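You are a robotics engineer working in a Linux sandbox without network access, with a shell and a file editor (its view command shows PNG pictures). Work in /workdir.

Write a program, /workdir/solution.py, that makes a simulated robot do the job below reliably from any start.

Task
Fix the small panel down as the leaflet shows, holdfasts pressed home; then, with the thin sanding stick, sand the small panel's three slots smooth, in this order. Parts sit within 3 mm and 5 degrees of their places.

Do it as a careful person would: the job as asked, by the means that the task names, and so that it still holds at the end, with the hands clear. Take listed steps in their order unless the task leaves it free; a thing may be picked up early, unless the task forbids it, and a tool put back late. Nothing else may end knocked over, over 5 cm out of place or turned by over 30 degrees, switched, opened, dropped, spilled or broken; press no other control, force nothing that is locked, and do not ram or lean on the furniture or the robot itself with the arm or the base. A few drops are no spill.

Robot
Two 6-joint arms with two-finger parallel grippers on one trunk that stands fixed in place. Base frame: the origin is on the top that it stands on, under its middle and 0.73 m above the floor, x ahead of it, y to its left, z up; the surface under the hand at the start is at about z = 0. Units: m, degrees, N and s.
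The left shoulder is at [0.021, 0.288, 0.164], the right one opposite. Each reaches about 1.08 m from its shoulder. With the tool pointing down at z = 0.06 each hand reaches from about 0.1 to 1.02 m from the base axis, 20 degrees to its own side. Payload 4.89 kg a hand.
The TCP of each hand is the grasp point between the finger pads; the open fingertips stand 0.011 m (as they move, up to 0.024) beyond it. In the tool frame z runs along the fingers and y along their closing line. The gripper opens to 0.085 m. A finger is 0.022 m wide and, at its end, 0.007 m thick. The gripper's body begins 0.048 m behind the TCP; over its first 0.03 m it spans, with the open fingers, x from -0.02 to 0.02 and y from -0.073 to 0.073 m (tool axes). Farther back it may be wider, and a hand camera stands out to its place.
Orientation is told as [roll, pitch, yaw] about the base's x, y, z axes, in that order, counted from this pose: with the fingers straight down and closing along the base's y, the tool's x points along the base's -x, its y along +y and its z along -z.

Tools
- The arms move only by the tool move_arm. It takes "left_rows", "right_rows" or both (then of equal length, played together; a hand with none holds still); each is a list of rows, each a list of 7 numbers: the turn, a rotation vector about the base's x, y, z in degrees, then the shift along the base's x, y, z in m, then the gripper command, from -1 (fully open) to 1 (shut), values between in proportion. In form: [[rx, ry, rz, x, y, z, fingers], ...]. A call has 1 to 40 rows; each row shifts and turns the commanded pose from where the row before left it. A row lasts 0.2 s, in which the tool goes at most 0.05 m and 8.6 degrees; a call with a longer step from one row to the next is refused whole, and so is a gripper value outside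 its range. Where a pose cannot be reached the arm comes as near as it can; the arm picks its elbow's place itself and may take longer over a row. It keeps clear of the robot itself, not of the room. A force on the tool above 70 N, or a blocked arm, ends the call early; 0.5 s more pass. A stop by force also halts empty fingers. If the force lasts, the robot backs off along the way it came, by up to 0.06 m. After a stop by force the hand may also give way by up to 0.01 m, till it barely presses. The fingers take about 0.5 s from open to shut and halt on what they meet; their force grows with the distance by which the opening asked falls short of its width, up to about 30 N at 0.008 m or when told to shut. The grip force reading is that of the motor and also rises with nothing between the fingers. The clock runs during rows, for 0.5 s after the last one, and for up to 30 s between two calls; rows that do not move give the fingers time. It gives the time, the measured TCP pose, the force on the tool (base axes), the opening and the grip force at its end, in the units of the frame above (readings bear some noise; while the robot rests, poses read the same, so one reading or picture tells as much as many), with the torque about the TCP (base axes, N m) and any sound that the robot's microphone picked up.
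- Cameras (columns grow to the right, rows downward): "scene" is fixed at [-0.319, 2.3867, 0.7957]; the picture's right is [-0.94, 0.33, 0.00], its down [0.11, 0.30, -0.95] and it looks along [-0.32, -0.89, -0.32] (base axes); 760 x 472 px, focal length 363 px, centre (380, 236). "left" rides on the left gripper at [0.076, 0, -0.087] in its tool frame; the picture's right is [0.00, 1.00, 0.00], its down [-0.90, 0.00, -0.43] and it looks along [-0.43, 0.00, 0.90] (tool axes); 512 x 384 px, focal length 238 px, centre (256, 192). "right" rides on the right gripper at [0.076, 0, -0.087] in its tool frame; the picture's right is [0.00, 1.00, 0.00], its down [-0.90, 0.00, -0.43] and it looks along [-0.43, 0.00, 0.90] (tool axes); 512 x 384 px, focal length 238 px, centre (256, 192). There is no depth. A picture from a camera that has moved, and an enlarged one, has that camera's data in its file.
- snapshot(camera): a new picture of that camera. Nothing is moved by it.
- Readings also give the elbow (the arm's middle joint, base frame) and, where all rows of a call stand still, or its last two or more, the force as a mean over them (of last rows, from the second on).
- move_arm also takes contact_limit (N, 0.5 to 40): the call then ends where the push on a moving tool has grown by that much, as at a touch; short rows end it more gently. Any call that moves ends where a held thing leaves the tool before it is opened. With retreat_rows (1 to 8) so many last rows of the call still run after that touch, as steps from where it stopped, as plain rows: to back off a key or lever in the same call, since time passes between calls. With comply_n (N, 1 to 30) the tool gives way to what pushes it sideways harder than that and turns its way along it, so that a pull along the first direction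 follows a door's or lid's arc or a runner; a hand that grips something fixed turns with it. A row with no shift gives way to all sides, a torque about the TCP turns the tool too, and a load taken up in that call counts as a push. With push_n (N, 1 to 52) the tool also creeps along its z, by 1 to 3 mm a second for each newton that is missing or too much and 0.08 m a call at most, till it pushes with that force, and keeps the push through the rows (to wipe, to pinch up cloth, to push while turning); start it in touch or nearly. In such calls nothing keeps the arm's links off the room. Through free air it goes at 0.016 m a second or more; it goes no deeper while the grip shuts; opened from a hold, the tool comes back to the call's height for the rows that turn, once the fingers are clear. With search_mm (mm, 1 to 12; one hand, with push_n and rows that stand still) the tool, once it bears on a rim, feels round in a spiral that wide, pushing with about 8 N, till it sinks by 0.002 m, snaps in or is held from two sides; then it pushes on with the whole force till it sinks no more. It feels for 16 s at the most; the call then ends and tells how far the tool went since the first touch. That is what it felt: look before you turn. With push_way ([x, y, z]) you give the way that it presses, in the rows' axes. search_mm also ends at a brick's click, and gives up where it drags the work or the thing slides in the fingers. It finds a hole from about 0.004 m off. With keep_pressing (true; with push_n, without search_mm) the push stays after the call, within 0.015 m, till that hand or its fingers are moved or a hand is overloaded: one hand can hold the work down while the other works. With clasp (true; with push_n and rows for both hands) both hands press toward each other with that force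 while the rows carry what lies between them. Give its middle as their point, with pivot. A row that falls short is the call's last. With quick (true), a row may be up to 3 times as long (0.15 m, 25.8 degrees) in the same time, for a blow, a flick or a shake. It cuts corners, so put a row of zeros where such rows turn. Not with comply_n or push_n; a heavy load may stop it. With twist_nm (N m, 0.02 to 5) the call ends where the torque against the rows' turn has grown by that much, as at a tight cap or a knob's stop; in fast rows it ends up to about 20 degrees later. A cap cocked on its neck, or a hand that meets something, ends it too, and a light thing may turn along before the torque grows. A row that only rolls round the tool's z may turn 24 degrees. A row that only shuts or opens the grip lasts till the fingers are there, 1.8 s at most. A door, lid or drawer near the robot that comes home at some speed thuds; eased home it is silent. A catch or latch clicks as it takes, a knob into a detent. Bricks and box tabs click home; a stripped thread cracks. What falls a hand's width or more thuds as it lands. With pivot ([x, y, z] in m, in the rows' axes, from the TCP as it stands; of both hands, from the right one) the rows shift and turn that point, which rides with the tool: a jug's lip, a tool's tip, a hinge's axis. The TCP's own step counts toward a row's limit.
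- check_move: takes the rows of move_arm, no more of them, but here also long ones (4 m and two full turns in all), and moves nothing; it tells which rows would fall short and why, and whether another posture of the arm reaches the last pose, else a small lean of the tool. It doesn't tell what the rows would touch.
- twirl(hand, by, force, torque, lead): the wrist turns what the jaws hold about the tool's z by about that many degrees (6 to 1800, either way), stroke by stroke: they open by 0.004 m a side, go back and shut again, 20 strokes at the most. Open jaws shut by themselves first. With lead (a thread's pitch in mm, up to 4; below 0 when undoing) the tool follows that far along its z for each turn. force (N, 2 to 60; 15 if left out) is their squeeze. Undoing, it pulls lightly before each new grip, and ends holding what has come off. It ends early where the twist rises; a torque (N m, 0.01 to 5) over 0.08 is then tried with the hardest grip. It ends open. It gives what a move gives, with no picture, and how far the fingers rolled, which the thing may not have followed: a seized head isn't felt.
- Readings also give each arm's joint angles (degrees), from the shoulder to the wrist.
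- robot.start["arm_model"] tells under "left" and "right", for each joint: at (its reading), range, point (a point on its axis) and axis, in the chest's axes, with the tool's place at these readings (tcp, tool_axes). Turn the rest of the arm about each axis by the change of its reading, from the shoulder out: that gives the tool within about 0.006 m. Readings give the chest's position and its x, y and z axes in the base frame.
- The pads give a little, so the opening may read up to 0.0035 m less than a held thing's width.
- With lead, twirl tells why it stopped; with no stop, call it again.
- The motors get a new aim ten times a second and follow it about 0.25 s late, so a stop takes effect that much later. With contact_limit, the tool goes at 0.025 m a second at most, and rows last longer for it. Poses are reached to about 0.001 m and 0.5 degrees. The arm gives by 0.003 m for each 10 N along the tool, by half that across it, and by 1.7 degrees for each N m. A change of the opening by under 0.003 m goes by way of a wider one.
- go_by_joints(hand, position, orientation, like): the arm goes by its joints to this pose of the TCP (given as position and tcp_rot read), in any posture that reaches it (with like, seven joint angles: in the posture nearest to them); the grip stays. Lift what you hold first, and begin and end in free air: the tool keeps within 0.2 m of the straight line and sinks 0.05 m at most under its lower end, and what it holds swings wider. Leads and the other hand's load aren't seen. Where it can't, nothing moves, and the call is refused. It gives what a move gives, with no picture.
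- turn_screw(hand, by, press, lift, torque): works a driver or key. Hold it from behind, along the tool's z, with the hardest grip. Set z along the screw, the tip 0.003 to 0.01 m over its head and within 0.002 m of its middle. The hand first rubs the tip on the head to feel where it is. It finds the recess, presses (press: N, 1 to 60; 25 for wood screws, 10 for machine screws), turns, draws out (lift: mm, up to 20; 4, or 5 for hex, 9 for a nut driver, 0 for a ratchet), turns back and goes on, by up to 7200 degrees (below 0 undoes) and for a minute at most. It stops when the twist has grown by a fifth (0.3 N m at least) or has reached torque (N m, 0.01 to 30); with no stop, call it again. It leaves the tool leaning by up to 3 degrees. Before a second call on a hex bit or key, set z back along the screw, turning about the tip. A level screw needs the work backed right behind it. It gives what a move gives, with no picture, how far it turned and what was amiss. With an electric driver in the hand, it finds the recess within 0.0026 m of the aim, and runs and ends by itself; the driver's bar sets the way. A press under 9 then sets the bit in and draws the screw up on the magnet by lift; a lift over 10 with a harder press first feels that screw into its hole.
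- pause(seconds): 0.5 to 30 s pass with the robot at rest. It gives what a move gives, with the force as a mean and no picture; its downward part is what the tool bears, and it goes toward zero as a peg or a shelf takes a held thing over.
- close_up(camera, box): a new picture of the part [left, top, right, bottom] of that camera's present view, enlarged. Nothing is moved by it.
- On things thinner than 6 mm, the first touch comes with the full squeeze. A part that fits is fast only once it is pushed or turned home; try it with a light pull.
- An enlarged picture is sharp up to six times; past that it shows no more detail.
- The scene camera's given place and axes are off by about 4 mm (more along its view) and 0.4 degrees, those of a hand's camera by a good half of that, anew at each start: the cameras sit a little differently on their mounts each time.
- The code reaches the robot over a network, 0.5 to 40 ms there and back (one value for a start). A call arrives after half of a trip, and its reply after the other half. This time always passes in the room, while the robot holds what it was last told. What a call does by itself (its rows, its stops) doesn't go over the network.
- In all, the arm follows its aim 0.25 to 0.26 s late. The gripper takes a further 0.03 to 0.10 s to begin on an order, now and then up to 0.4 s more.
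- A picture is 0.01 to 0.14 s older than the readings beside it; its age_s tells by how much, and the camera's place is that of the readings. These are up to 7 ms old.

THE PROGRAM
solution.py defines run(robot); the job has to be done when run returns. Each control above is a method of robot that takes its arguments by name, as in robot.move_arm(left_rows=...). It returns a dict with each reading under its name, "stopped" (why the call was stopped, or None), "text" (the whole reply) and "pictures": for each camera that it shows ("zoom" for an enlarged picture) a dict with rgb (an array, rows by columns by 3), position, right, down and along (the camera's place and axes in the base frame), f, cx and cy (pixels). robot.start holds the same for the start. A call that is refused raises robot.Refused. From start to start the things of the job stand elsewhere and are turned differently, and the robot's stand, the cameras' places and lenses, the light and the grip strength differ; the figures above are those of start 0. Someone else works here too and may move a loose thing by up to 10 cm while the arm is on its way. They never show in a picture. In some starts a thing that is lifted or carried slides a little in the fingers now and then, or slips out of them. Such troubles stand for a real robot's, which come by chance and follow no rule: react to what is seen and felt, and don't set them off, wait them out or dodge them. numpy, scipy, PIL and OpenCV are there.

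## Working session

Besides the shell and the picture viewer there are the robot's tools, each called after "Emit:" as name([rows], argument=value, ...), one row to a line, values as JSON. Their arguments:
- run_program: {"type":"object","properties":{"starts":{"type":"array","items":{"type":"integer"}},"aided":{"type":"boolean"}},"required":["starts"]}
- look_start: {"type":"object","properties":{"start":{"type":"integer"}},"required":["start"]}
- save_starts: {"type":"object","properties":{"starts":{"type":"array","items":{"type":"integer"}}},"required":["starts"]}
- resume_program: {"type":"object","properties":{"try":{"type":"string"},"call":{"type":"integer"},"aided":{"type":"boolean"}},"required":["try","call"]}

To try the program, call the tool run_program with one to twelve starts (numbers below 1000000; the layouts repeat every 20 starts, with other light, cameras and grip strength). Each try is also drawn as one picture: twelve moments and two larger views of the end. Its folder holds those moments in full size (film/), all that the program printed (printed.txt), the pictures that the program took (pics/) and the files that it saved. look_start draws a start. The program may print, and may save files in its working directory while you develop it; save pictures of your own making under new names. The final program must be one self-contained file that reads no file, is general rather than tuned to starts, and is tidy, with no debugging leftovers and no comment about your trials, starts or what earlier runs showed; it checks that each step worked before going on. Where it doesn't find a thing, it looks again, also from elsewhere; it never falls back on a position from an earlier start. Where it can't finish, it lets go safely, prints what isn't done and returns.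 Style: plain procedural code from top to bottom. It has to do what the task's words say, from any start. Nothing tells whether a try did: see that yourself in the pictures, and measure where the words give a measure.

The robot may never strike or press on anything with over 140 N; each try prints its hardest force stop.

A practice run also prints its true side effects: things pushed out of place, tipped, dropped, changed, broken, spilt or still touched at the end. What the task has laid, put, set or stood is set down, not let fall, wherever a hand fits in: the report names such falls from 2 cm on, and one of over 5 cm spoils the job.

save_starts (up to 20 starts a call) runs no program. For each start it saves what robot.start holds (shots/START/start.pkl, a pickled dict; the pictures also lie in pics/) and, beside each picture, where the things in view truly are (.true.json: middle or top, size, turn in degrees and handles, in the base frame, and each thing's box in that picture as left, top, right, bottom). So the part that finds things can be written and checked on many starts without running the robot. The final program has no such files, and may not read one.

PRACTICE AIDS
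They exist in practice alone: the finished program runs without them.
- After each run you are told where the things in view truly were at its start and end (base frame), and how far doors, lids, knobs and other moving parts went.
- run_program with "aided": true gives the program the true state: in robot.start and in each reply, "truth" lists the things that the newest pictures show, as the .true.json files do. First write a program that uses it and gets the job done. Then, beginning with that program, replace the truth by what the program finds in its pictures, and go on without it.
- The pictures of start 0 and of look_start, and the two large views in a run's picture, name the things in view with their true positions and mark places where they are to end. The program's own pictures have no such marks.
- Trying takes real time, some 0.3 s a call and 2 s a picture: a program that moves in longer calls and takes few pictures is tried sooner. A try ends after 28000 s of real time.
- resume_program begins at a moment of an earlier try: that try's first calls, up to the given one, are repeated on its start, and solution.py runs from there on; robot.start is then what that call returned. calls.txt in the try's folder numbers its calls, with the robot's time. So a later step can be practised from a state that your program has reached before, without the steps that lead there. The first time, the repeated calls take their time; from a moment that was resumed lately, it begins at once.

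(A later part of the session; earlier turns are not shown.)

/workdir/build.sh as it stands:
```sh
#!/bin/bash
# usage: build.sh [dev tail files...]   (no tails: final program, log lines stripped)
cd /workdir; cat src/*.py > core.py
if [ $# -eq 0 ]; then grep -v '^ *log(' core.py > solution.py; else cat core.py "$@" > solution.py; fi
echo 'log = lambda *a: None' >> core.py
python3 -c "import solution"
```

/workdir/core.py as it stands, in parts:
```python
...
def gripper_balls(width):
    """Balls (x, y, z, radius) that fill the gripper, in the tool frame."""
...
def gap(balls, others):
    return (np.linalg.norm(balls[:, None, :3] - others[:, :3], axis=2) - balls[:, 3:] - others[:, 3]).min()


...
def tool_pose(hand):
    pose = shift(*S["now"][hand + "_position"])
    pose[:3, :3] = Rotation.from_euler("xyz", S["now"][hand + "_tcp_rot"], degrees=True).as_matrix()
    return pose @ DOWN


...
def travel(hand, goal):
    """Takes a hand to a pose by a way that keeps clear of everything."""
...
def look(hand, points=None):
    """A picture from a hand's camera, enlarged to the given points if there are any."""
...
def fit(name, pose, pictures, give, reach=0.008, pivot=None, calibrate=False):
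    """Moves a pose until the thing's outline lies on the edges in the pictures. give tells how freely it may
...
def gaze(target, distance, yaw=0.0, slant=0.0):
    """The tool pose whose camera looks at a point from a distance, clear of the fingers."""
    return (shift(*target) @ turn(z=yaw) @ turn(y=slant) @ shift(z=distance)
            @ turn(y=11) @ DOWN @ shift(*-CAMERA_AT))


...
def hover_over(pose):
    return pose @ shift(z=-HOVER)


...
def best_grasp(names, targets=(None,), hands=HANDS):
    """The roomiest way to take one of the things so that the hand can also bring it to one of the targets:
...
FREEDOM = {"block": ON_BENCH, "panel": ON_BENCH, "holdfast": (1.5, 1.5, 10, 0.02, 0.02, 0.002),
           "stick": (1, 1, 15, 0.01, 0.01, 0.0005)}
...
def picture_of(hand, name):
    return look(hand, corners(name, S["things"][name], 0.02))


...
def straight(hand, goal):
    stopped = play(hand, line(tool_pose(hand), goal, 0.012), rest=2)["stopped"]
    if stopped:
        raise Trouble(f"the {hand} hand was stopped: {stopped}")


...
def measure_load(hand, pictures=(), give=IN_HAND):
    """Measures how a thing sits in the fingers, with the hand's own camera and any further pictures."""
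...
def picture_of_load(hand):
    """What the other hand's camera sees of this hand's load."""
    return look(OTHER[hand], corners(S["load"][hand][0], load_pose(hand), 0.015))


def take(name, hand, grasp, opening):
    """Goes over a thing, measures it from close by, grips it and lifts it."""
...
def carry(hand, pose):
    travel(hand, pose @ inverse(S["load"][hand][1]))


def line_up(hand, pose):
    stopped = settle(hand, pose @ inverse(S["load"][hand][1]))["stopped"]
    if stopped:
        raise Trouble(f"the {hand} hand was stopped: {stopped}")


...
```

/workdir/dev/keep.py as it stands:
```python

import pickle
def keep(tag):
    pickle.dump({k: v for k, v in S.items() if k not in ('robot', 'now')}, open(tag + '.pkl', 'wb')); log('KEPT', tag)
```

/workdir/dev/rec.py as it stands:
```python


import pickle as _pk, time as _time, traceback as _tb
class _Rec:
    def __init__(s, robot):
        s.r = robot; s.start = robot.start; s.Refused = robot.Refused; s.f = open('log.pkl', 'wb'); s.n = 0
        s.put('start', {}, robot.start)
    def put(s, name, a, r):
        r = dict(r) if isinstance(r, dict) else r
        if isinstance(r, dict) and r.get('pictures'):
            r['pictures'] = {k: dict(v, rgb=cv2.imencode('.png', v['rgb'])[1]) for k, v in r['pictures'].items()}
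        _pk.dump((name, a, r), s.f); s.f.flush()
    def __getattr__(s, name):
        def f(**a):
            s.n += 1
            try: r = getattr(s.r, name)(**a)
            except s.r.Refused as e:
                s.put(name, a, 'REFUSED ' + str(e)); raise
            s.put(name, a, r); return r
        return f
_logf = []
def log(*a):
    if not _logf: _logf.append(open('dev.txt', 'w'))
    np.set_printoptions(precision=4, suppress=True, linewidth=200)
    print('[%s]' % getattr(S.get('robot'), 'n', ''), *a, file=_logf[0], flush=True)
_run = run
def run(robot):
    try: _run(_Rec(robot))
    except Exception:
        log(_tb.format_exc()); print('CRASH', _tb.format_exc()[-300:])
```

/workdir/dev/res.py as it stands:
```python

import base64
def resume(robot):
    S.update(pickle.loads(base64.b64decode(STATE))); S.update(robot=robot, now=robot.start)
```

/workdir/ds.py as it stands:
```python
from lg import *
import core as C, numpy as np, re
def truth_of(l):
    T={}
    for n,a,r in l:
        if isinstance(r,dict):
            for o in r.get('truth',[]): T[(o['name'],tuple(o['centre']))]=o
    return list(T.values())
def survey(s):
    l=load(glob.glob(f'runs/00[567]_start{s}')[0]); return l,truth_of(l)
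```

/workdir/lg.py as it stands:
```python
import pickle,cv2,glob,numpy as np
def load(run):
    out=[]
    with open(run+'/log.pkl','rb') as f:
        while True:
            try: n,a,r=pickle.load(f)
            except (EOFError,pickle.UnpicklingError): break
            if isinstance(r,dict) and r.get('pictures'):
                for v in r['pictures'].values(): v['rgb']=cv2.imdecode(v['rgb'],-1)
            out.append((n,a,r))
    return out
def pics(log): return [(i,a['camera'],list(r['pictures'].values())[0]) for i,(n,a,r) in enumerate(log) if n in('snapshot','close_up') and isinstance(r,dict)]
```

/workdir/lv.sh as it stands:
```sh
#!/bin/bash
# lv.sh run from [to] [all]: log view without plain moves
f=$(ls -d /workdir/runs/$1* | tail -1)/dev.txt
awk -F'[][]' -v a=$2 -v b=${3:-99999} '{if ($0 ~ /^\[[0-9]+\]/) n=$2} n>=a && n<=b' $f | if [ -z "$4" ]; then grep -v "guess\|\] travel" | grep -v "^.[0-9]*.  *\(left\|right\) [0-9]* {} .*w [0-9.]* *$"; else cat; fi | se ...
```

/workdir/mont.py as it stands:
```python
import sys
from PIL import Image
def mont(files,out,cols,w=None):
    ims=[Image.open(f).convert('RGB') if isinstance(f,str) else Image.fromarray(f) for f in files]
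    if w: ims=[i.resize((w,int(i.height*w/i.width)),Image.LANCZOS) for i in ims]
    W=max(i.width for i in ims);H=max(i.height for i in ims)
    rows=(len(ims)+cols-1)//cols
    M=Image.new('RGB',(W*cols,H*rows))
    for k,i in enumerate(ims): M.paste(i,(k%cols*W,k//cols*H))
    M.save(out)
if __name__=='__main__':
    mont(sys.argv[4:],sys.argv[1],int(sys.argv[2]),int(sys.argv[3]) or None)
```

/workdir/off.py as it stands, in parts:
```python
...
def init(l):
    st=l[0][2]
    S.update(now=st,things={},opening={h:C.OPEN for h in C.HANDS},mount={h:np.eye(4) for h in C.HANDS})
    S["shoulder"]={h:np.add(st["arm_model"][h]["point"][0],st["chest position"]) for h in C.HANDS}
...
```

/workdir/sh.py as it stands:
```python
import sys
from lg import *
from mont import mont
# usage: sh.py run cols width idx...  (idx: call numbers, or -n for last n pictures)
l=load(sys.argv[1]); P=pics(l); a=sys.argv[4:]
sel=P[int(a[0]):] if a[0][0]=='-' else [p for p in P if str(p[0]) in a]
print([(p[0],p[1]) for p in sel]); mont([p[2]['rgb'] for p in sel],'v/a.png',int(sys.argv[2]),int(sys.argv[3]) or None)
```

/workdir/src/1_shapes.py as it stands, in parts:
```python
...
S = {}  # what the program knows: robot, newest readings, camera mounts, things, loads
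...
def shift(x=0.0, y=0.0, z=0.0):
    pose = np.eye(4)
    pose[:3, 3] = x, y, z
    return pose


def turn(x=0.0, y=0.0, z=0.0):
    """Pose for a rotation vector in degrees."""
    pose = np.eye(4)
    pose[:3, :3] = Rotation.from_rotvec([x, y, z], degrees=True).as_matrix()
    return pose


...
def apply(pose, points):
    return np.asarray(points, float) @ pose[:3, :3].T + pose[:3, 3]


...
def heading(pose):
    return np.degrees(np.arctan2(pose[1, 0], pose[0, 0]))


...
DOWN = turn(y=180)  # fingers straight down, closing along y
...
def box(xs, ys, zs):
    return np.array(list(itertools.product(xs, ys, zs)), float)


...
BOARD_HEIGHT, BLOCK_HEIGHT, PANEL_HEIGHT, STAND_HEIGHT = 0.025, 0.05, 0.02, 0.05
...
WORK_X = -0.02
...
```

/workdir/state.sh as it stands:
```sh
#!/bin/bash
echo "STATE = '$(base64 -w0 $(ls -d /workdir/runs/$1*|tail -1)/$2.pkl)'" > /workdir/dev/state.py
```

Emit:
resume_program(try="runs/010_start0", call=132)

```text
start 0: the program ran to its end; ended at 551 s after 213 calls; force stops 0; side effects: none; picture: runs/012_start0/film.png
truly, at the start (base frame, m): bearer block middle [0.234, -0.114, 0.032], turned -112.0 degrees; bearer block middle [0.297, -0.23, 0.032], turned -91.0 degrees; small panel middle [0.271, 0.441, 0.01], turned -68.0 degrees; holdfast middle [0.539, -0.067, 0.009], turned 161.0 degrees; holdfast middle [0.324, -0.32, 0.009], turned -99.0 degrees; thin sanding stick middle [0.482, -0.165, 0.108], turned -132.0 degrees; leaflet middle [0.576, 0.24, 0.133], turned -95.0 degrees; tool stand middle [0.515, -0.233, 0.025], turned -55.0 degrees; leaflet middle [0.644, -0.725, 0.133], turned -90.0 degrees
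truly, at the end (base frame, m): bearer block middle [0.315, 0.206, 0.057], turned 90.0 degrees; bearer block middle [0.315, -0.012, 0.057], turned -90.0 degrees; small panel middle [0.316, 0.096, 0.085], turned -90.0 degrees; holdfast middle [0.394, -0.002, 0.067], turned -90.0 degrees; holdfast middle [0.394, 0.196, 0.067], turned -91.0 degrees; thin sanding stick middle [0.482, -0.165, 0.108], turned -132.0 degrees; leaflet middle [0.576, 0.24, 0.133], turned -95.0 degrees
Trouble: there is no place to pass the holdfast from hand to hand
```

```bash
cd /workdir && ./lv.sh 012 0
```

```text
[0] grasp ('holdfast', 'right', ([-0.0147, 0.0024, -0.9999]), ([-0.0015, 0.0189, 0.072 ]), 0.032) 0.019104458765125575
[6] check holdfast 0.93 (([ 0.6187, -1.1132, 0.5169]), ([ 0.0004, -0.0005, -0.0023]))
[12] right 21 {'contact_limit': 4.0} [ 0.3381 -0.3003 0.0235] F [ 0.3 0.8 -0.1] w 0.0326 ["stopped in row 21 (right hand): contact's line, as far along as the tool got"]
[17] before closing 0.8048780487804879
[20] in hand holdfast 0.82 (([0.158 , 1.3321, 0.504 ]), ([-0.0001, -0.0016, 0.0066]))
[20] meeting [ 0.35 -0.3338 0.0775] [0. 0.4226 0.9063] [-1. 0. -0.]
[26] in hand holdfast 0.93 (([-2.1575, -2.5787, -3.6638]), ([ 0.0002, 0.0006, -0.0006]))
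[31] left 21 {'contact_limit': 4.0} [ 0.3534 -0.2782 0.183 ] F [ 0. -0.7 0.2] w 0.0345 
[41] in hand holdfast 0.9 (([ 0.6713, -0.6596, -2.3859]), ([-0. , 0.0015, -0.0009]))
[46] watch right (0.3, -105, 55)
[50] in hand holdfast 0.88 (([ 0.112 , -0.2523, 0.587 ]), ([ 0.001 , 0.0006, -0.0016]))
[56] in hand holdfast 0.9 (([ 0.1686, -0.0025, 0.162 ]), ([-0.0001, 0.0003, 0. ]))
[60] left 9 {'contact_limit': 10.0} [0.4148 0.1959 0.1257] F [-4. 2.5 -0.7] w 0.0139 ['heard: snap', "stopped in row 8 (left hand): contact's line, as far along as the tool got"]
[60] lowered (([ 0.1913, 0.1936, -0.0928]), ([-0.0003, 0.0006, 0.0001]))
[64] check holdfast 0.85 (([ 0.4675, -0.2812, -0.2064]), ([0.0004, 0.0007, 0.0002]))
[70] left 6 {'contact_limit': 4.0} [0.4173 0.1957 0.1523] F [-0.2 -0.3 1.6] w 0.0003 ["stopped in row 4 (left hand): contact's line, as far along as the tool got"]
[71] left 10 {'push_n': 30} [0.4173 0.1956 0.1522] F [-7.4 2.9 28.4] w 0.0003 
[74] left 9 {'contact_limit': 6.0} [0.4145 0.1959 0.1253] F [0.6 0.7 0.3] w 0.0341 
[76] left 4 {'contact_limit': 6.0} [0.4133 0.196 0.1255] F [-0.7 0.6 2.5] w 0.014 ["stopped in row 3 (left hand): contact's line, as far along as the tool got"]
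[80] check holdfast 0.86 (([-0.2904, 0.1347, -0.1738]), ([-0.0002, -0.0007, -0. ]))
[80] seated (([ 0.3685, 0.0453, -0.4722]), ([-0.0001, 0.0006, 0.0003]))
[80] KEPT one
[80] grasp ('holdfast 2', 'left', ([-0.0042, -0.0122, -0.9999]), ([-0.0007, -0.019 , 0.077 ]), 0.032) -0.00037403630049355225
[88] check holdfast 2 0.91 (([ 0.8681, -0.9962, 0.0794]), ([-0.0013, 0. , 0.0026]))
[92] left 21 {'contact_limit': 4.0} [ 0.5123 -0.0742 0.0251] F [-0.1 0. 0.4] w 0.0319 
[94] before closing 0.8433734939759037
[97] in hand holdfast 2 0.84 (([ 0.5356, -0.116 , -0.0938]), ([-0.0002, 0.0001, 0.0047]))
[97] TROUBLE there is no place to pass the holdfast from hand to hand
[97] lay down [ 0.3327 -0.138 0.008 ]
[100] left 24 {'contact_limit': 6.0} [ 0.2951 -0.2054 0.0247] F [-0.8 -1. -2.3] w 0.0135 ["stopped in row 22 (left hand): contact's line, as far along as the tool got"]
[104] left 21 {'contact_limit': 15.0} [ 0.3022 -0.2082 0.2031] F [0.6 0.1 0.1] w 0.0398 
[129] confirm stand 0.77
[129] confirm holdfast 2 0.91
[129] things [('board', ([0.3355, 0.0969, 0.025 ]), (-0.1)), ('leaflet', ([0.5759, 0.2396, 0. ]), (-4.9)), ('leaflet 2', ([ 0.6455, -0.7289, 0. ]), (0.2)), ('stand', ([ 0.5142, -0.233 , -0. ]), (-55.0)), ('stick', ([ 0.4832, -0.1664, 0.008 ]), (-60.6)), ('bloc
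[129] grasp ('holdfast 2', 'right', ([ 0.0071, 0.0123, -0.9999]), ([-0.0012, -0.019 , 0.072 ]), 0.032) 0.018698078426248408
[135] check holdfast 2 0.88 (([-0.3048, 2.5601, 0.1525]), ([ 0.0006, 0.0014, -0.0014]))
[141] right 21 {'contact_limit': 4.0} [ 0.2994 -0.1998 0.0244] F [0.4 0.3 0.8] w 0.0318 ["stopped in row 21 (right hand): contact's line, as far along as the tool got"]
[146] before closing 0.7855640008547936
[149] in hand holdfast 2 0.78 (([ 2.9847, -2.0577, 0.6285]), ([-0.0003, 0.0006, 0.0064]))
[149] meeting [ 0.42 -0.3338 0.0775] [0. 0.4226 0.9063] [1. 0. 0.]
[155] in hand holdfast 2 0.72 (([2.9682, 2.4021, 4.9932]), ([ 0.0005, 0.0073, -0.0022]))
[161] left 21 {'contact_limit': 4.0} [ 0.416 -0.282 0.1858] F [-0.3 0.5 0.2] w 0.0341 
[171] in hand holdfast 2 0.88 (([-0.413 , 0.0725, -0.779 ]), ([-0.001 , -0.0016, 0.0004]))
[176] watch right (0.3, -90, 55)
[180] in hand holdfast 2 0.91 (([-0.2214, 0.2128, -0.4233]), ([ 0.0001, -0.0006, 0.0004]))
[186] in hand holdfast 2 0.89 (([-0.3407, -0.0801, 0.075 ]), ([ 0.0001, -0.0006, 0.0002]))
[191] left 9 {'contact_limit': 10.0} [ 0.4132 -0.0024 0.1246] F [ 0.7 0.1 -3.7] w 0.014 ['heard: snap', "stopped in row 8 (left hand): contact's line, as far along as the tool got"]
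[191] lowered (([-0.5375, 0.3124, -0.2232]), ([ 0.0003, -0.0016, 0.0008]))
[195] check holdfast 2 0.88 (([ 0.7751, -0.1418, 0.8502]), ([-0.0003, 0.002 , -0.0004]))
[199] left 6 {'contact_limit': 4.0} [ 0.4183 -0.0018 0.1522] F [0.5 0.6 1.7] w 0.0 ["stopped in row 4 (left hand): contact's line, as far along as the tool got"]
[200] left 10 {'push_n': 30} [ 0.4183 -0.0018 0.1521] F [-6.4 5.7 29.5] w 0.0 
[203] left 9 {'contact_limit': 6.0} [ 0.4129 -0.0017 0.1242] F [ 0.2 0.1 -0.1] w 0.0339 
[205] left 4 {'contact_limit': 6.0} [ 0.4129 -0.0022 0.1245] F [ 0.7 -0.1 1. ] w 0.0142 ["stopped in row 2 (left hand): contact's line, as far along as the tool got"]
[209] check holdfast 2 0.89 (([-0.4156, -0.0474, -0.2162]), ([ 0.0001, -0.0006, -0.0002]))
[209] seated (([-0.18 , 0.1224, 0.4117]), ([ 0.0001, -0.0002, 0.0003]))
[213] KEPT two
```

```bash
cd /workdir && tail -2 runs/012_start0/calls.txt; ./state.sh 012 two; cat > dev/t4.py <<'EOF'

def run(robot):
    resume(robot)
    name, hand, grasp, opening, _ = best_grasp(['stick'], hands=['left'])
    hover = hover_over(S['things']['stick'] @ grasp)
    pics = []
    for side in (-0.08, 0.08, 0):
        travel(hand, hover @ shift(y=side)); pics.append(picture_of(hand, 'stick'))
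    foot = S['things']['stick']
    res = [fit('stick', foot @ turn(z=a), pics, FREEDOM['stick'], pivot=foot) for a in range(0, 180, 30)]
    log([(round(heading(p)), round(s, 2)) for p, s in res])
    S['things']['stick'] = max(res, key=lambda r: r[1])[0]
    name, hand, grasp, opening, _ = best_grasp(['stick'], hands=['left'])
    take(name, hand, grasp, opening)
    straight(hand, shift(z=0.06) @ tool_pose(hand))
    P = S['things']['board'] @ shift(WORK_X, 0, BLOCK_HEIGHT)
    T = P @ shift(0, -0.066, 0.06) @ turn(z=0 if S['load'][hand][1][0, 0] < 0 else 180)
    carry(hand, T)
    travel('right', gaze(apply(P, (0, -0.055, 0.01)), 0.3, -90, 42))
    measure_load(hand, [picture_of_load(hand)])
    line_up(hand, T)
    look('right', apply(P, box((-0.05, 0.05), (-0.055,), (0, 0.02))))
    straight(hand, shift(z=-0.09) @ tool_pose(hand))
    measure_load(hand, [picture_of_load(hand)])
    log(S['now'].get('truth'))
    keep('in')
EOF
./build.sh dev/keep.py dev/state.py dev/res.py dev/t4.py dev/rec.py
```

```text
344 547.3 s check_move
345 551.5 s move_arm
```

Emit:
resume_program(try="runs/012_start0", call=345, aided=true)

```text
start 0: the program ran to its end; ended at 594 s after 35 calls; force stops 1, the hardest at 70 N; side effects: none; picture: runs/013_start0/film.png
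truly, at the start (base frame, m): bearer block middle [0.234, -0.114, 0.032], turned -112.0 degrees; bearer block middle [0.297, -0.23, 0.032], turned -91.0 degrees; small panel middle [0.271, 0.441, 0.01], turned -68.0 degrees; holdfast middle [0.539, -0.067, 0.009], turned 161.0 degrees; holdfast middle [0.324, -0.32, 0.009], turned -99.0 degrees; thin sanding stick middle [0.482, -0.165, 0.108], turned -132.0 degrees; leaflet middle [0.576, 0.24, 0.133], turned -95.0 degrees; tool stand middle [0.515, -0.233, 0.025], turned -55.0 degrees; leaflet middle [0.644, -0.725, 0.133], turned -90.0 degrees
truly, at the end (base frame, m): bearer block middle [0.315, 0.206, 0.057], turned 90.0 degrees; bearer block middle [0.315, -0.012, 0.057], turned -90.0 degrees; small panel middle [0.316, 0.096, 0.085], turned -90.0 degrees; holdfast middle [0.262, -0.167, 0.009], turned 121.0 degrees; holdfast middle [0.394, 0.196, 0.067], turned -89.0 degrees; thin sanding stick middle [0.309, 0.032, 0.234], turned -5.0 degrees; tool stand middle [0.516, -0.234, 0.025], turned -55.0 degrees; leaflet middle [0.576, 0.24, 0.133], turned -95.0 degrees
CRASH n
    measure_load(hand, [picture_of_load(hand)])
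    ~~~~~~~~~~~~^^^^^^^^^^^^^^^^^^^^^^^^^^^^^^^
  File "solution.py", line 922, in measure_load
    raise Trouble(f"the {kind_of(name)} does not sit in the fingers as it should")
<run_path>.Trouble: the stick does not sit in the fingers as it should
```

```bash
cd /workdir && ./lv.sh 013 0 | cut -c1-400; python3 sh.py runs/013_start0 4 0 -12; python3 - <<'EOF'
from lg import *
l=load('runs/013_start0')
for o in l[-1][2].get('truth',[]): print(o)
print(l[-1][2].keys())
EOF
```

```text
[0] grasp ('stick', 'left', ([ 0.0057, -0.0083, -0.9999]), ([0. , 0. , 0.168]), 0.036) 0.015414336952141254
[2] left 22 {} [ 0.4112 -0.2033 0.2646] F [0.9 0. 0.3] w 0.085 ['stops so far: 1, the hardest at 70 N']
[5] left 7 {} [ 0.552 -0.1239 0.2665] F [ 0.3 -0.1 0.6] w 0.085 ['stops so far: 1, the hardest at 70 N']
[8] left 5 {} [ 0.4818 -0.1646 0.266 ] F [-0.5 0.1 -0.1] w 0.085 ['stops so far: 1, the hardest at 70 N']
[9] [(-67, (0.59)), (-42, (0.74)), (35, (0.74)), (35, (0.74)), (39, (0.73)), (102, (0.57))]
[9] grasp ('stick', 'left', ([ 0.0008, -0.0009, -1. ]), ([0. , 0. , 0.168]), 0.036) 0.014793716738248783
[11] left 15 {} [ 0.4464 -0.117 0.3163] F [0.5 1.3 0.6] w 0.085 ['stops so far: 1, the hardest at 70 N']
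[14] left 5 {} [ 0.4816 -0.1647 0.2665] F [-1. 0. -0.6] w 0.085 ['stops so far: 1, the hardest at 70 N']
[15] check stick 0.82 (([ 0.1704, -1.2445, -2.8502]), ([0.0047, 0.0004, 0.0004]))
[16] left 4 {} [ 0.4815 -0.1648 0.2663] F [ 0.6 -1.2 0.6] w 0.0368 ['stops so far: 1, the hardest at 70 N']
[17] left 3 {} [ 0.4813 -0.1656 0.2676] F [-0.8 -0.4 0. ] w 0.0368 ['stops so far: 1, the hardest at 70 N']
[18] left 3 {} [ 0.4813 -0.1656 0.2675] F [ 0.2 -0.9 0. ] w 0.0368 ['stops so far: 1, the hardest at 70 N']
[19] left 3 {} [ 0.4802 -0.1652 0.2666] F [-0.3 0.6 0.1] w 0.0368 ['stops so far: 1, the hardest at 70 N']
[20] left 3 {} [ 0.4812 -0.1655 0.2665] F [ 1.2 -0.1 -0.3] w 0.0368 ['stops so far: 1, the hardest at 70 N']
[21] left 20 {'contact_limit': 4.0} [ 0.4829 -0.1662 0.1766] F [ 1. 0.2 -0.3] w 0.0368 ['stops so far: 1, the hardest at 70 N']
[22] left 3 {} [ 0.4831 -0.1651 0.1766] F [0.5 1.1 0.1] w 0.0368 ['stops so far: 1, the hardest at 70 N']
[23] left 3 {} [ 0.4831 -0.1652 0.1777] F [ 0.3 -0.3 0.7] w 0.0368 ['stops so far: 1, the hardest at 70 N']
[24] left 3 {} [ 0.483 -0.1657 0.1772] F [-0.4 0.3 0.3] w 0.0368 ['stops so far: 1, the hardest at 70 N']
[25] before closing 0.7457627118644068
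[26] left 4 {} [ 0.4829 -0.1657 0.1774] F [-0.5 0.7 1.4] w 0.0153 ['stops so far: 1, the hardest at 70 N']
[27] left 7 {} [ 0.4832 -0.1653 0.2275] F [-0.8 0.3 0. ] w 0.0153 ['stops so far: 1, the hardest at 70 N']
[28] in hand stick 0.82 (([-2.7888, 5.8308, 0.3372]), ([-0.0061, -0.0029, -0. ]))
[29] left 7 {} [ 0.4829 -0.1663 0.2865] F [-0.3 -0.2 -0.4] w 0.0153 ['stops so far: 1, the hardest at 70 N']
[31] left 10 {} [0.3032 0.0327 0.3032] F [-0.2 -1. 0.8] w 0.0151 ['stops so far: 1, the hardest at 70 N']
[33] right 18 {} [ 0.3159 -0.1347 0.1961] F [ 0.2 -0.4 0.3] w 0.0851 ['stops so far: 1, the hardest at 70 N']
[35] in hand stick 0.29 (([ 0.2205, 20.416 , -0.2073]), ([-0.0515, 0.0009, 0.0114]))
[35] Traceback (most recent call last):
 File "solution.py", line 1240, in run
 try: _run(_Rec(robot))
 ~~~~^^^^^^^^^^^^^
 File "solution.py", line 1206, in run
 measure_load(hand, [picture_of_load(hand)])
 ~~~~~~~~~~~~^^^^^^^^^^^^^^^^^^^^^^^^^^^^^^^
 File "solution.py", line 922, in measure_load
 raise Trouble(f"the {kind_of(name)} does not sit in the fingers as it should")
<run_path>.Trouble: the stick does not sit in the fingers as it should

[(3, 'left'), (6, 'left'), (9, 'left'), (12, 'left'), (15, 'left'), (25, 'left'), (28, 'left'), (34, 'right'), (35, 'left')]
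{'name': 'bearer block', 'centre': [0.315, 0.206, 0.057], 'size': [0.056, 0.16, 0.064], 'yaw': 90.0, 'tilt': 0, 'foot_top_z': [0.025, 0.089]}
{'name': 'bearer block', 'centre': [0.315, -0.012, 0.057], 'size': [0.056, 0.16, 0.064], 'yaw': -90.0, 'tilt': 0, 'foot_top_z': [0.025, 0.089]}
{'name': 'small panel', 'centre': [0.316, 0.096, 0.085], 'size': [0.318, 0.161, 0.02], 'yaw': -90.0, 'tilt': 0, 'foot_top_z': [0.075, 0.095]}
{'name': 'holdfast', 'centre': [0.262, -0.167, 0.009], 'size': [0.02, 0.06, 0.123], 'yaw': 121.0, 'tilt': 90, 'foot_top_z': [-0.004, 0.022]}
{'name': 'holdfast', 'centre': [0.394, 0.196, 0.067], 'size': [0.02, 0.06, 0.123], 'yaw': -89.0, 'tilt': 0, 'foot_top_z': [0.005, 0.128]}
{'name': 'thin sanding stick', 'centre': [0.309, 0.032, 0.234], 'size': [0.2, 0.018, 0.015], 'yaw': -5.0, 'tilt': 90, 'foot_top_z': [0.134, 0.335]}
{'name': 'tool stand', 'centre': [0.516, -0.234, 0.025], 'size': [0.2, 0.09, 0.05], 'yaw': -55.0, 'tilt': 0, 'foot_top_z': [0.0, 0.05]}
{'name': 'leaflet', 'centre': [0.576, 0.24, 0.133], 'size': [0.42, 0.193, 0.265], 'yaw': -95.0, 'tilt': 0, 'foot_top_z': [0.0, 0.265]}
dict_keys(['stopped', 'text', 'taken', 'truth', 'pictures'])
```

View /workdir/v/a.png

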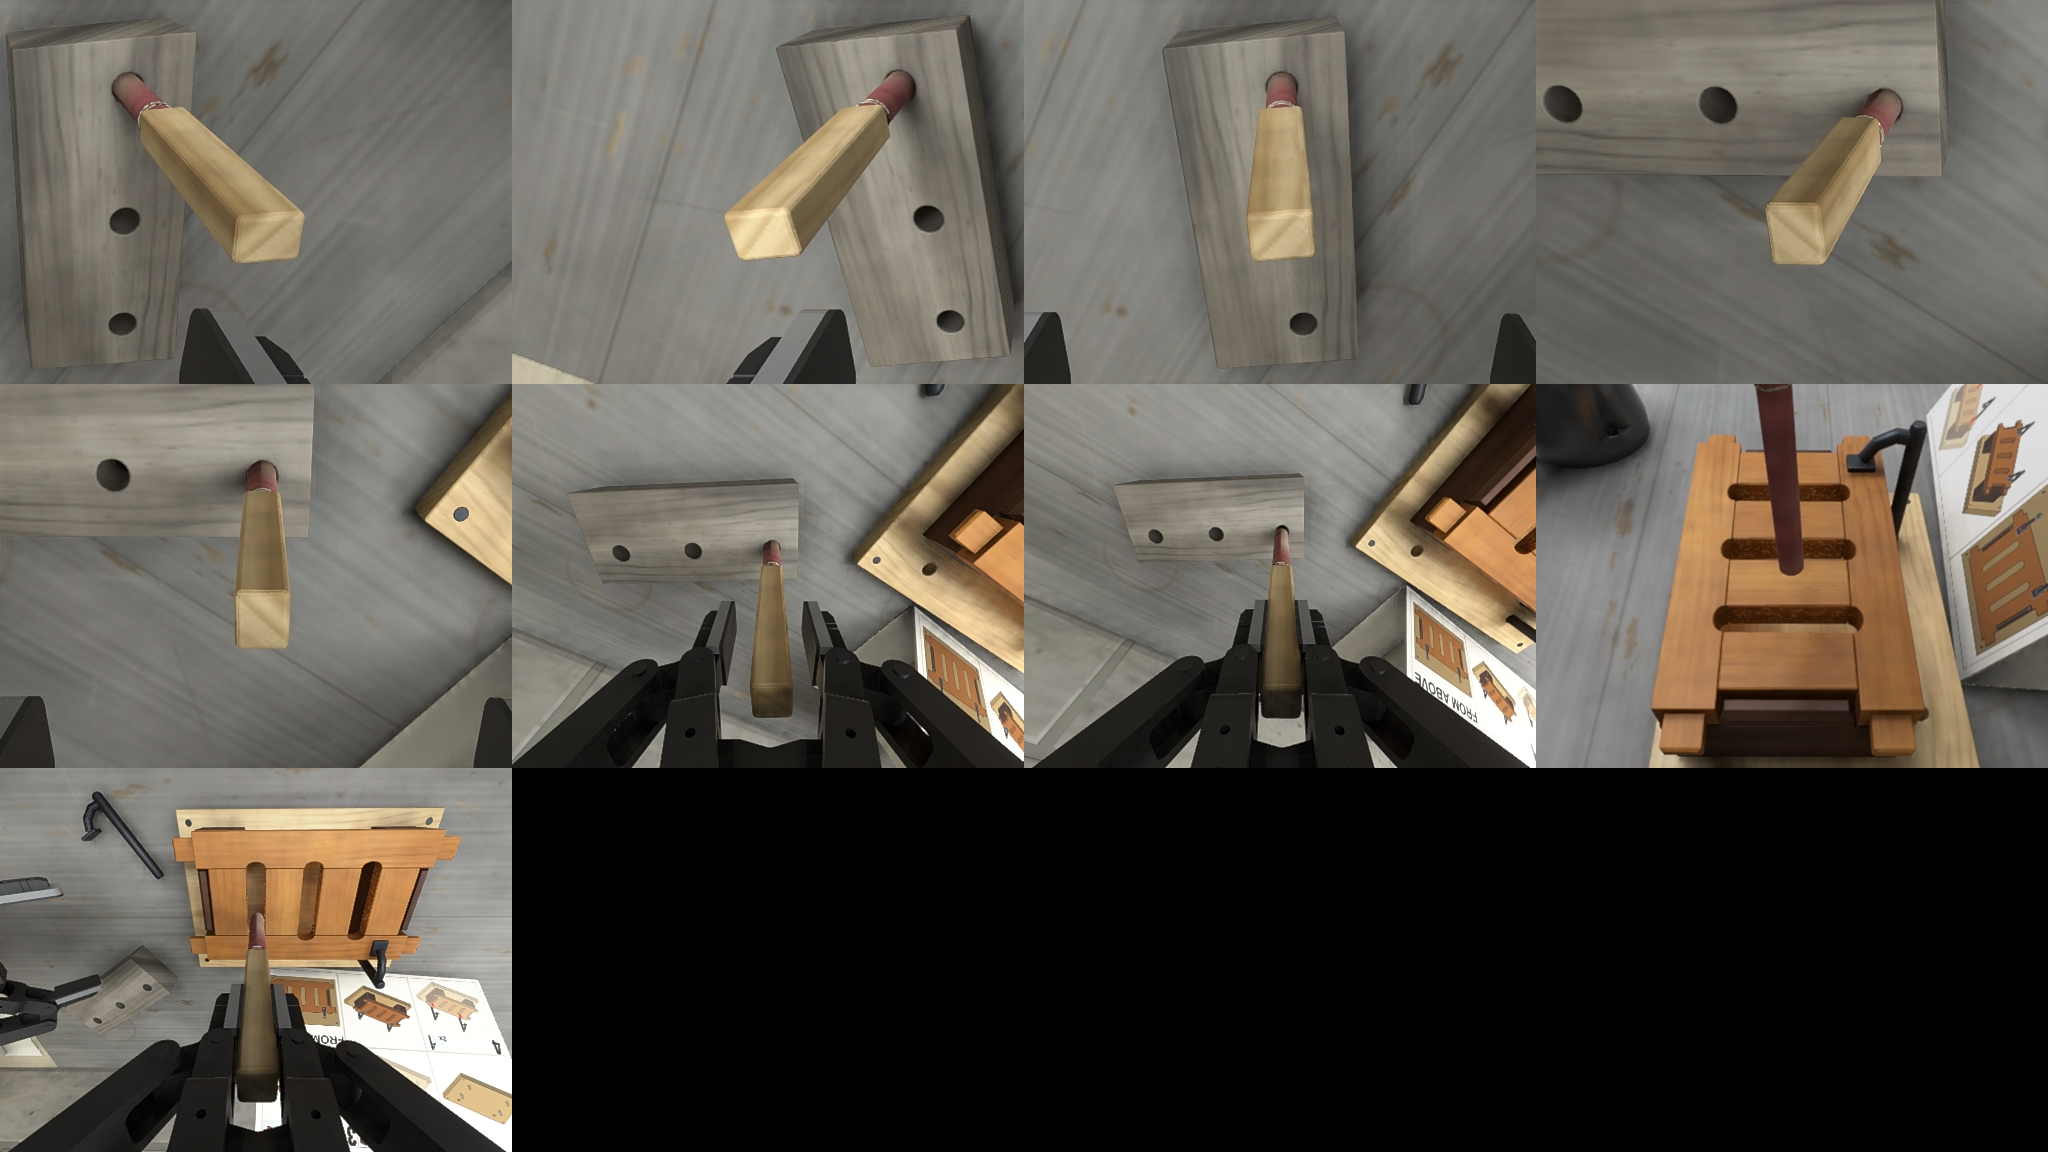

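```bash
cd /workdir && cat > t8.py <<'EOF'
from off import *
l=load('runs/010_start0'); init(l); K=pickle.load(open('runs/012_start0/one.pkl','rb')); S.update(K); del S['things']['holdfast 2']
l=load('runs/012_start0'); S['now']=l[97][2]
def mutual(ga,gb,wa,wb):
    A=C.gripper_balls(wa); A[:,:3]=C.apply(ga,A[:,:3]); B=C.gripper_balls(wb); B[:,:3]=C.apply(gb,B[:,:3])
    return '%.0f/%.0f'%(C.gap(A,B)*1000,min(C.gap(A[A[:,3]>.01],B),C.gap(B[B[:,3]>.01],A))*1000)
S['things']['h']=0
for z in (0.066,0.072,0.077):
  for flip in (0,180):
    out=[]
    for tilt in (0,15,-15,30,-30,45,-45):
      level=np.eye(4); across=np.cross([0,1,0],[0,0,1]); level[:3,:3]=np.column_stack([[0,0,1],across,np.cross([0,0,1],across)])
      g=C.shift(z=z)@level@C.shift(z=-0.006)@C.turn(z=flip)@C.turn(y=tilt)@C.DOWN@C.shift(z=-0.0245)
      out.append('%d(%.1f):%s'%(tilt,-g[2,2],mutual(g,C.HEAD_GRASP,0.013,0.034)))
    print(z,'camera toward head' if g[2,0]>0 else 'camera toward tip ',*out)
EOF
OMP_NUM_THREADS=1 python3 t8.py
```

```text
0.066 camera toward tip  0(-0.0):20/22 15(0.3):11/11 -15(-0.3):25/32 30(0.5):-1/-1 -30(-0.5):29/42 45(0.7):-31/-31 -45(-0.7):30/50
0.066 camera toward head 0(0.0):20/22 15(-0.3):25/32 -15(0.3):9/9 30(-0.5):29/42 -30(0.5):-28/-28 45(-0.7):30/50 -45(0.7):-26/-26
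0.072 camera toward tip  0(-0.0):14/18 15(0.3):6/8 -15(-0.3):20/27 30(0.5):-3/-3 -30(-0.5):23/36 45(0.7):-33/-33 -45(-0.7):25/45
0.072 camera toward head 0(0.0):14/18 15(-0.3):20/27 -15(0.3):6/6 30(-0.5):23/36 -30(0.5):-26/-26 45(-0.7):25/45 -45(0.7):-31/-31
0.077 camera toward tip  0(-0.0):9/14 15(0.3):1/5 -15(-0.3):15/23 30(0.5):-7/-4 -30(-0.5):19/32 45(0.7):-36/-36 -45(-0.7):21/40
0.077 camera toward head 0(0.0):9/14 15(-0.3):15/23 -15(0.3):1/5 30(-0.5):19/32 -30(0.5):-23/-23 45(-0.7):21/40 -45(0.7):-33/-33
```

```bash
cd /workdir; ls; ls runs; wc -l src/*.py dev/*.py; cat build.sh; cat src/1_shapes.py
```

```text
base.py
build.sh
core.py
dev
ds.py
lg.py
lv.sh
mont.py
o1.txt
o2.txt
obs.pkl
off.py
pics
pm.py
rect.py
runs
sh.py
shots
solution.py
src
start0
state.sh
sub.py
t2.py
t3.py
t4.py
t5.py
t6.py
t7.py
t8.py
v
002_start0
003_start0
004_start0
005_start0
005_start1
006_start10
006_start11
006_start12
006_start13
006_start2
006_start3
006_start4
006_start5
006_start6
006_start7
006_start8
006_start9
007_start14
007_start15
007_start16
007_start17
007_start18
007_start19
008_start0
009_start0
010_start0
011_start0
012_start0
013_start0
  136 src/1_shapes.py
  243 src/2_arm.py
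  317 src/3_vision.py
  102 src/4_survey.py
  269 src/5_handling.py
  110 src/6_job.py
    4 dev/keep.py
   30 dev/rec.py
    4 dev/res.py
    1 dev/state.py
   19 dev/t1.py
   29 dev/t2.py
    7 dev/t3.py
   26 dev/t4.py
 1297 total
#!/bin/bash
# usage: build.sh [dev tail files...]   (no tails: final program, log lines stripped)
cd /workdir; cat src/*.py > core.py
if [ $# -eq 0 ]; then grep -v '^ *log(' core.py > solution.py; else cat core.py "$@" > solution.py; fi
echo 'log = lambda *a: None' >> core.py
python3 -c "import solution"
"""Fix the small panel down on the base board as the leaflet shows, then sand its three slots.

Poses are 4 x 4 matrices in the base frame; lengths are in metres, angles in degrees.
"""
import itertools

import cv2
import numpy as np
from scipy.ndimage import gaussian_filter1d
from scipy.optimize import least_squares
from scipy.spatial import ConvexHull
from scipy.spatial.transform import Rotation

HANDS = ("left", "right")
SIDE = {"left": 1, "right": -1}
OTHER = {"left": "right", "right": "left"}
S = {}  # what the program knows: robot, newest readings, camera mounts, things, loads


# ---------------------------------------------------------------- poses

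def shift(x=0.0, y=0.0, z=0.0):
    pose = np.eye(4)
    pose[:3, 3] = x, y, z
    return pose


def turn(x=0.0, y=0.0, z=0.0):
    """Pose for a rotation vector in degrees."""
    pose = np.eye(4)
    pose[:3, :3] = Rotation.from_rotvec([x, y, z], degrees=True).as_matrix()
    return pose


def inverse(pose):
    return np.linalg.inv(pose)


def apply(pose, points):
    return np.asarray(points, float) @ pose[:3, :3].T + pose[:3, 3]


def unit(vector):
    return np.asarray(vector, float) / np.linalg.norm(vector)


def heading(pose):
    return np.degrees(np.arctan2(pose[1, 0], pose[0, 0]))


def difference(a, b):
    """Rotation vector and shift, in base axes, that lead from pose a to pose b."""
    return Rotation.from_matrix(b[:3, :3] @ a[:3, :3].T).as_rotvec(degrees=True), b[:3, 3] - a[:3, 3]


def apart(a, b):
    """Distance and angle between two poses."""
    angle, way = difference(a, b)
    return np.linalg.norm(way), np.linalg.norm(angle)


DOWN = turn(y=180)  # fingers straight down, closing along y


# ---------------------------------------------------------------- shapes, as lists of convex parts

def box(xs, ys, zs):
    return np.array(list(itertools.product(xs, ys, zs)), float)


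def rod(start, end, radius, end_radius=None):
    start, end = np.array(start, float), np.array(end, float)
    along = unit(end - start)
    across = unit(np.cross(along, [0, 1, 0]))
    angles = np.arange(16)[:, None] * np.pi / 8
    ring = np.cos(angles) * across + np.sin(angles) * np.cross(along, across)
    return np.vstack([start + radius * ring, end + (end_radius or radius) * ring])


# The board's frame lies in its top, x pointing away from the robot. Blocks and panel have their
# origin in the middle of their underside; a holdfast and the stick at their lower tip.
BOARD_HEIGHT, BLOCK_HEIGHT, PANEL_HEIGHT, STAND_HEIGHT = 0.025, 0.05, 0.02, 0.05
PINS = [(x, y) for x in (-0.07, 0.03) for y in (-0.109, 0.109)]
SCREWS = [(x, y) for x in (-0.105, 0.105) for y in (-0.155, 0.155)]
HOLES = [(0.0818, -0.099), (0.0818, 0.099)]
WORK_X = -0.02
SLOTS, SLOT_HALF_WIDTH, SLOT_HALF_LENGTH = (-0.066, 0.0, 0.066), 0.011, 0.0425
SHANK_LENGTH, SHANK_RADIUS, PAD_HEIGHT = 0.123, 0.0065, 0.091
BALANCE = 0.072  # a holdfast balances about this far from its tip
STICK_LENGTH, PAPER_LENGTH, PAPER_RADIUS = 0.2, 0.09, 0.0075
STAND_HOLES = [(-0.075, 0.0125), (0.0, 0.0125), (0.075, 0.0125)]

PARTS = {
    "board": [box((-0.12, 0.12), (-0.17, 0.17), (-BOARD_HEIGHT, 0))]
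             + [rod((x, y, 0), (x, y, 0.02), 0.006) for x, y in PINS],
    "block": [box((-0.08, 0.08), (-0.028, 0.028), (0, BLOCK_HEIGHT)),
              np.vstack([box((-0.042, 0.042), (0.012, 0.028), (BLOCK_HEIGHT, 0.059)),
                         box((-0.039, 0.039), (0.0155, 0.0245), (0.064,))])],
    "panel": [box((s * 0.0425, s * 0.0805), (-0.135, 0.135), (0, PANEL_HEIGHT)) for s in (-1, 1)]
             + [box((s * 0.0495, s * 0.0735), (-0.159, 0.159), (0.005, 0.015)) for s in (-1, 1)]
             + [box((-0.0425, 0.0425), (y - 0.022, y + 0.022), (0, PANEL_HEIGHT))
                for y in (-0.099, -0.033, 0.033, 0.099)],
    "holdfast": [np.vstack([rod((0, 0, 0), (0, 0, 0.004), 0.0045, SHANK_RADIUS),
                            rod((0, 0, 0.12), (0, 0, SHANK_LENGTH), SHANK_RADIUS, 0.0045)]),
                 rod((0, 0, 0.1135), (-0.016, 0, 0.115), 0.005),
                 rod((-0.016, 0, 0.115), (-0.031, 0, 0.1095), 0.005),
                 rod((-0.031, 0, 0.1095), (-0.04, 0, 0.098), 0.005),
                 box((-0.053, -0.029), (-0.01, 0.01), (PAD_HEIGHT, PAD_HEIGHT + 0.005))],
    "stick": [box((-0.009, 0.009), (-0.0075, 0.0075), (PAPER_LENGTH, STICK_LENGTH)),
              rod((0, 0, 0), (0, 0, PAPER_LENGTH), PAPER_RADIUS)],
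    "stand": [box((-0.1, 0.1), (-0.045, 0.045), (0, STAND_HEIGHT))],
    "leaflet": [np.vstack([box((-0.0965, 0.0965), (-0.21, 0.21), (0,)), box((0.057,), (-0.21, 0.21), (0.265,))])],
}
FACES = {kind: [np.unique(ConvexHull(part).equations.round(6), axis=0) for part in parts]
         for kind, parts in PARTS.items()}


def kind_of(name):
    return name.split()[0]


def depth_outside(kind, points):
    """How far points, in a thing's own frame, lie outside it."""
    return np.min([(points @ faces[:, :3].T + faces[:, 3]).max(-1) for faces in FACES[kind]], axis=0)


def skin(kind):
    """Points spread over a thing's surface."""
    corners = np.vstack(PARTS[kind])
    axes = [np.linspace(a, b, int((b - a) / 0.012) + 2) for a, b in zip(corners.min(0), corners.max(0))]
    grid = box(*axes)
    shanks = [np.linspace(part[:16].mean(0), part[-16:].mean(0), 12) for part in PARTS[kind] if len(part) >= 32]
    return np.vstack([corners, grid[abs(depth_outside(kind, grid)) < 0.002]] + shanks)


SKIN = {kind: skin(kind) for kind in ("block", "panel", "holdfast", "stick")}
```

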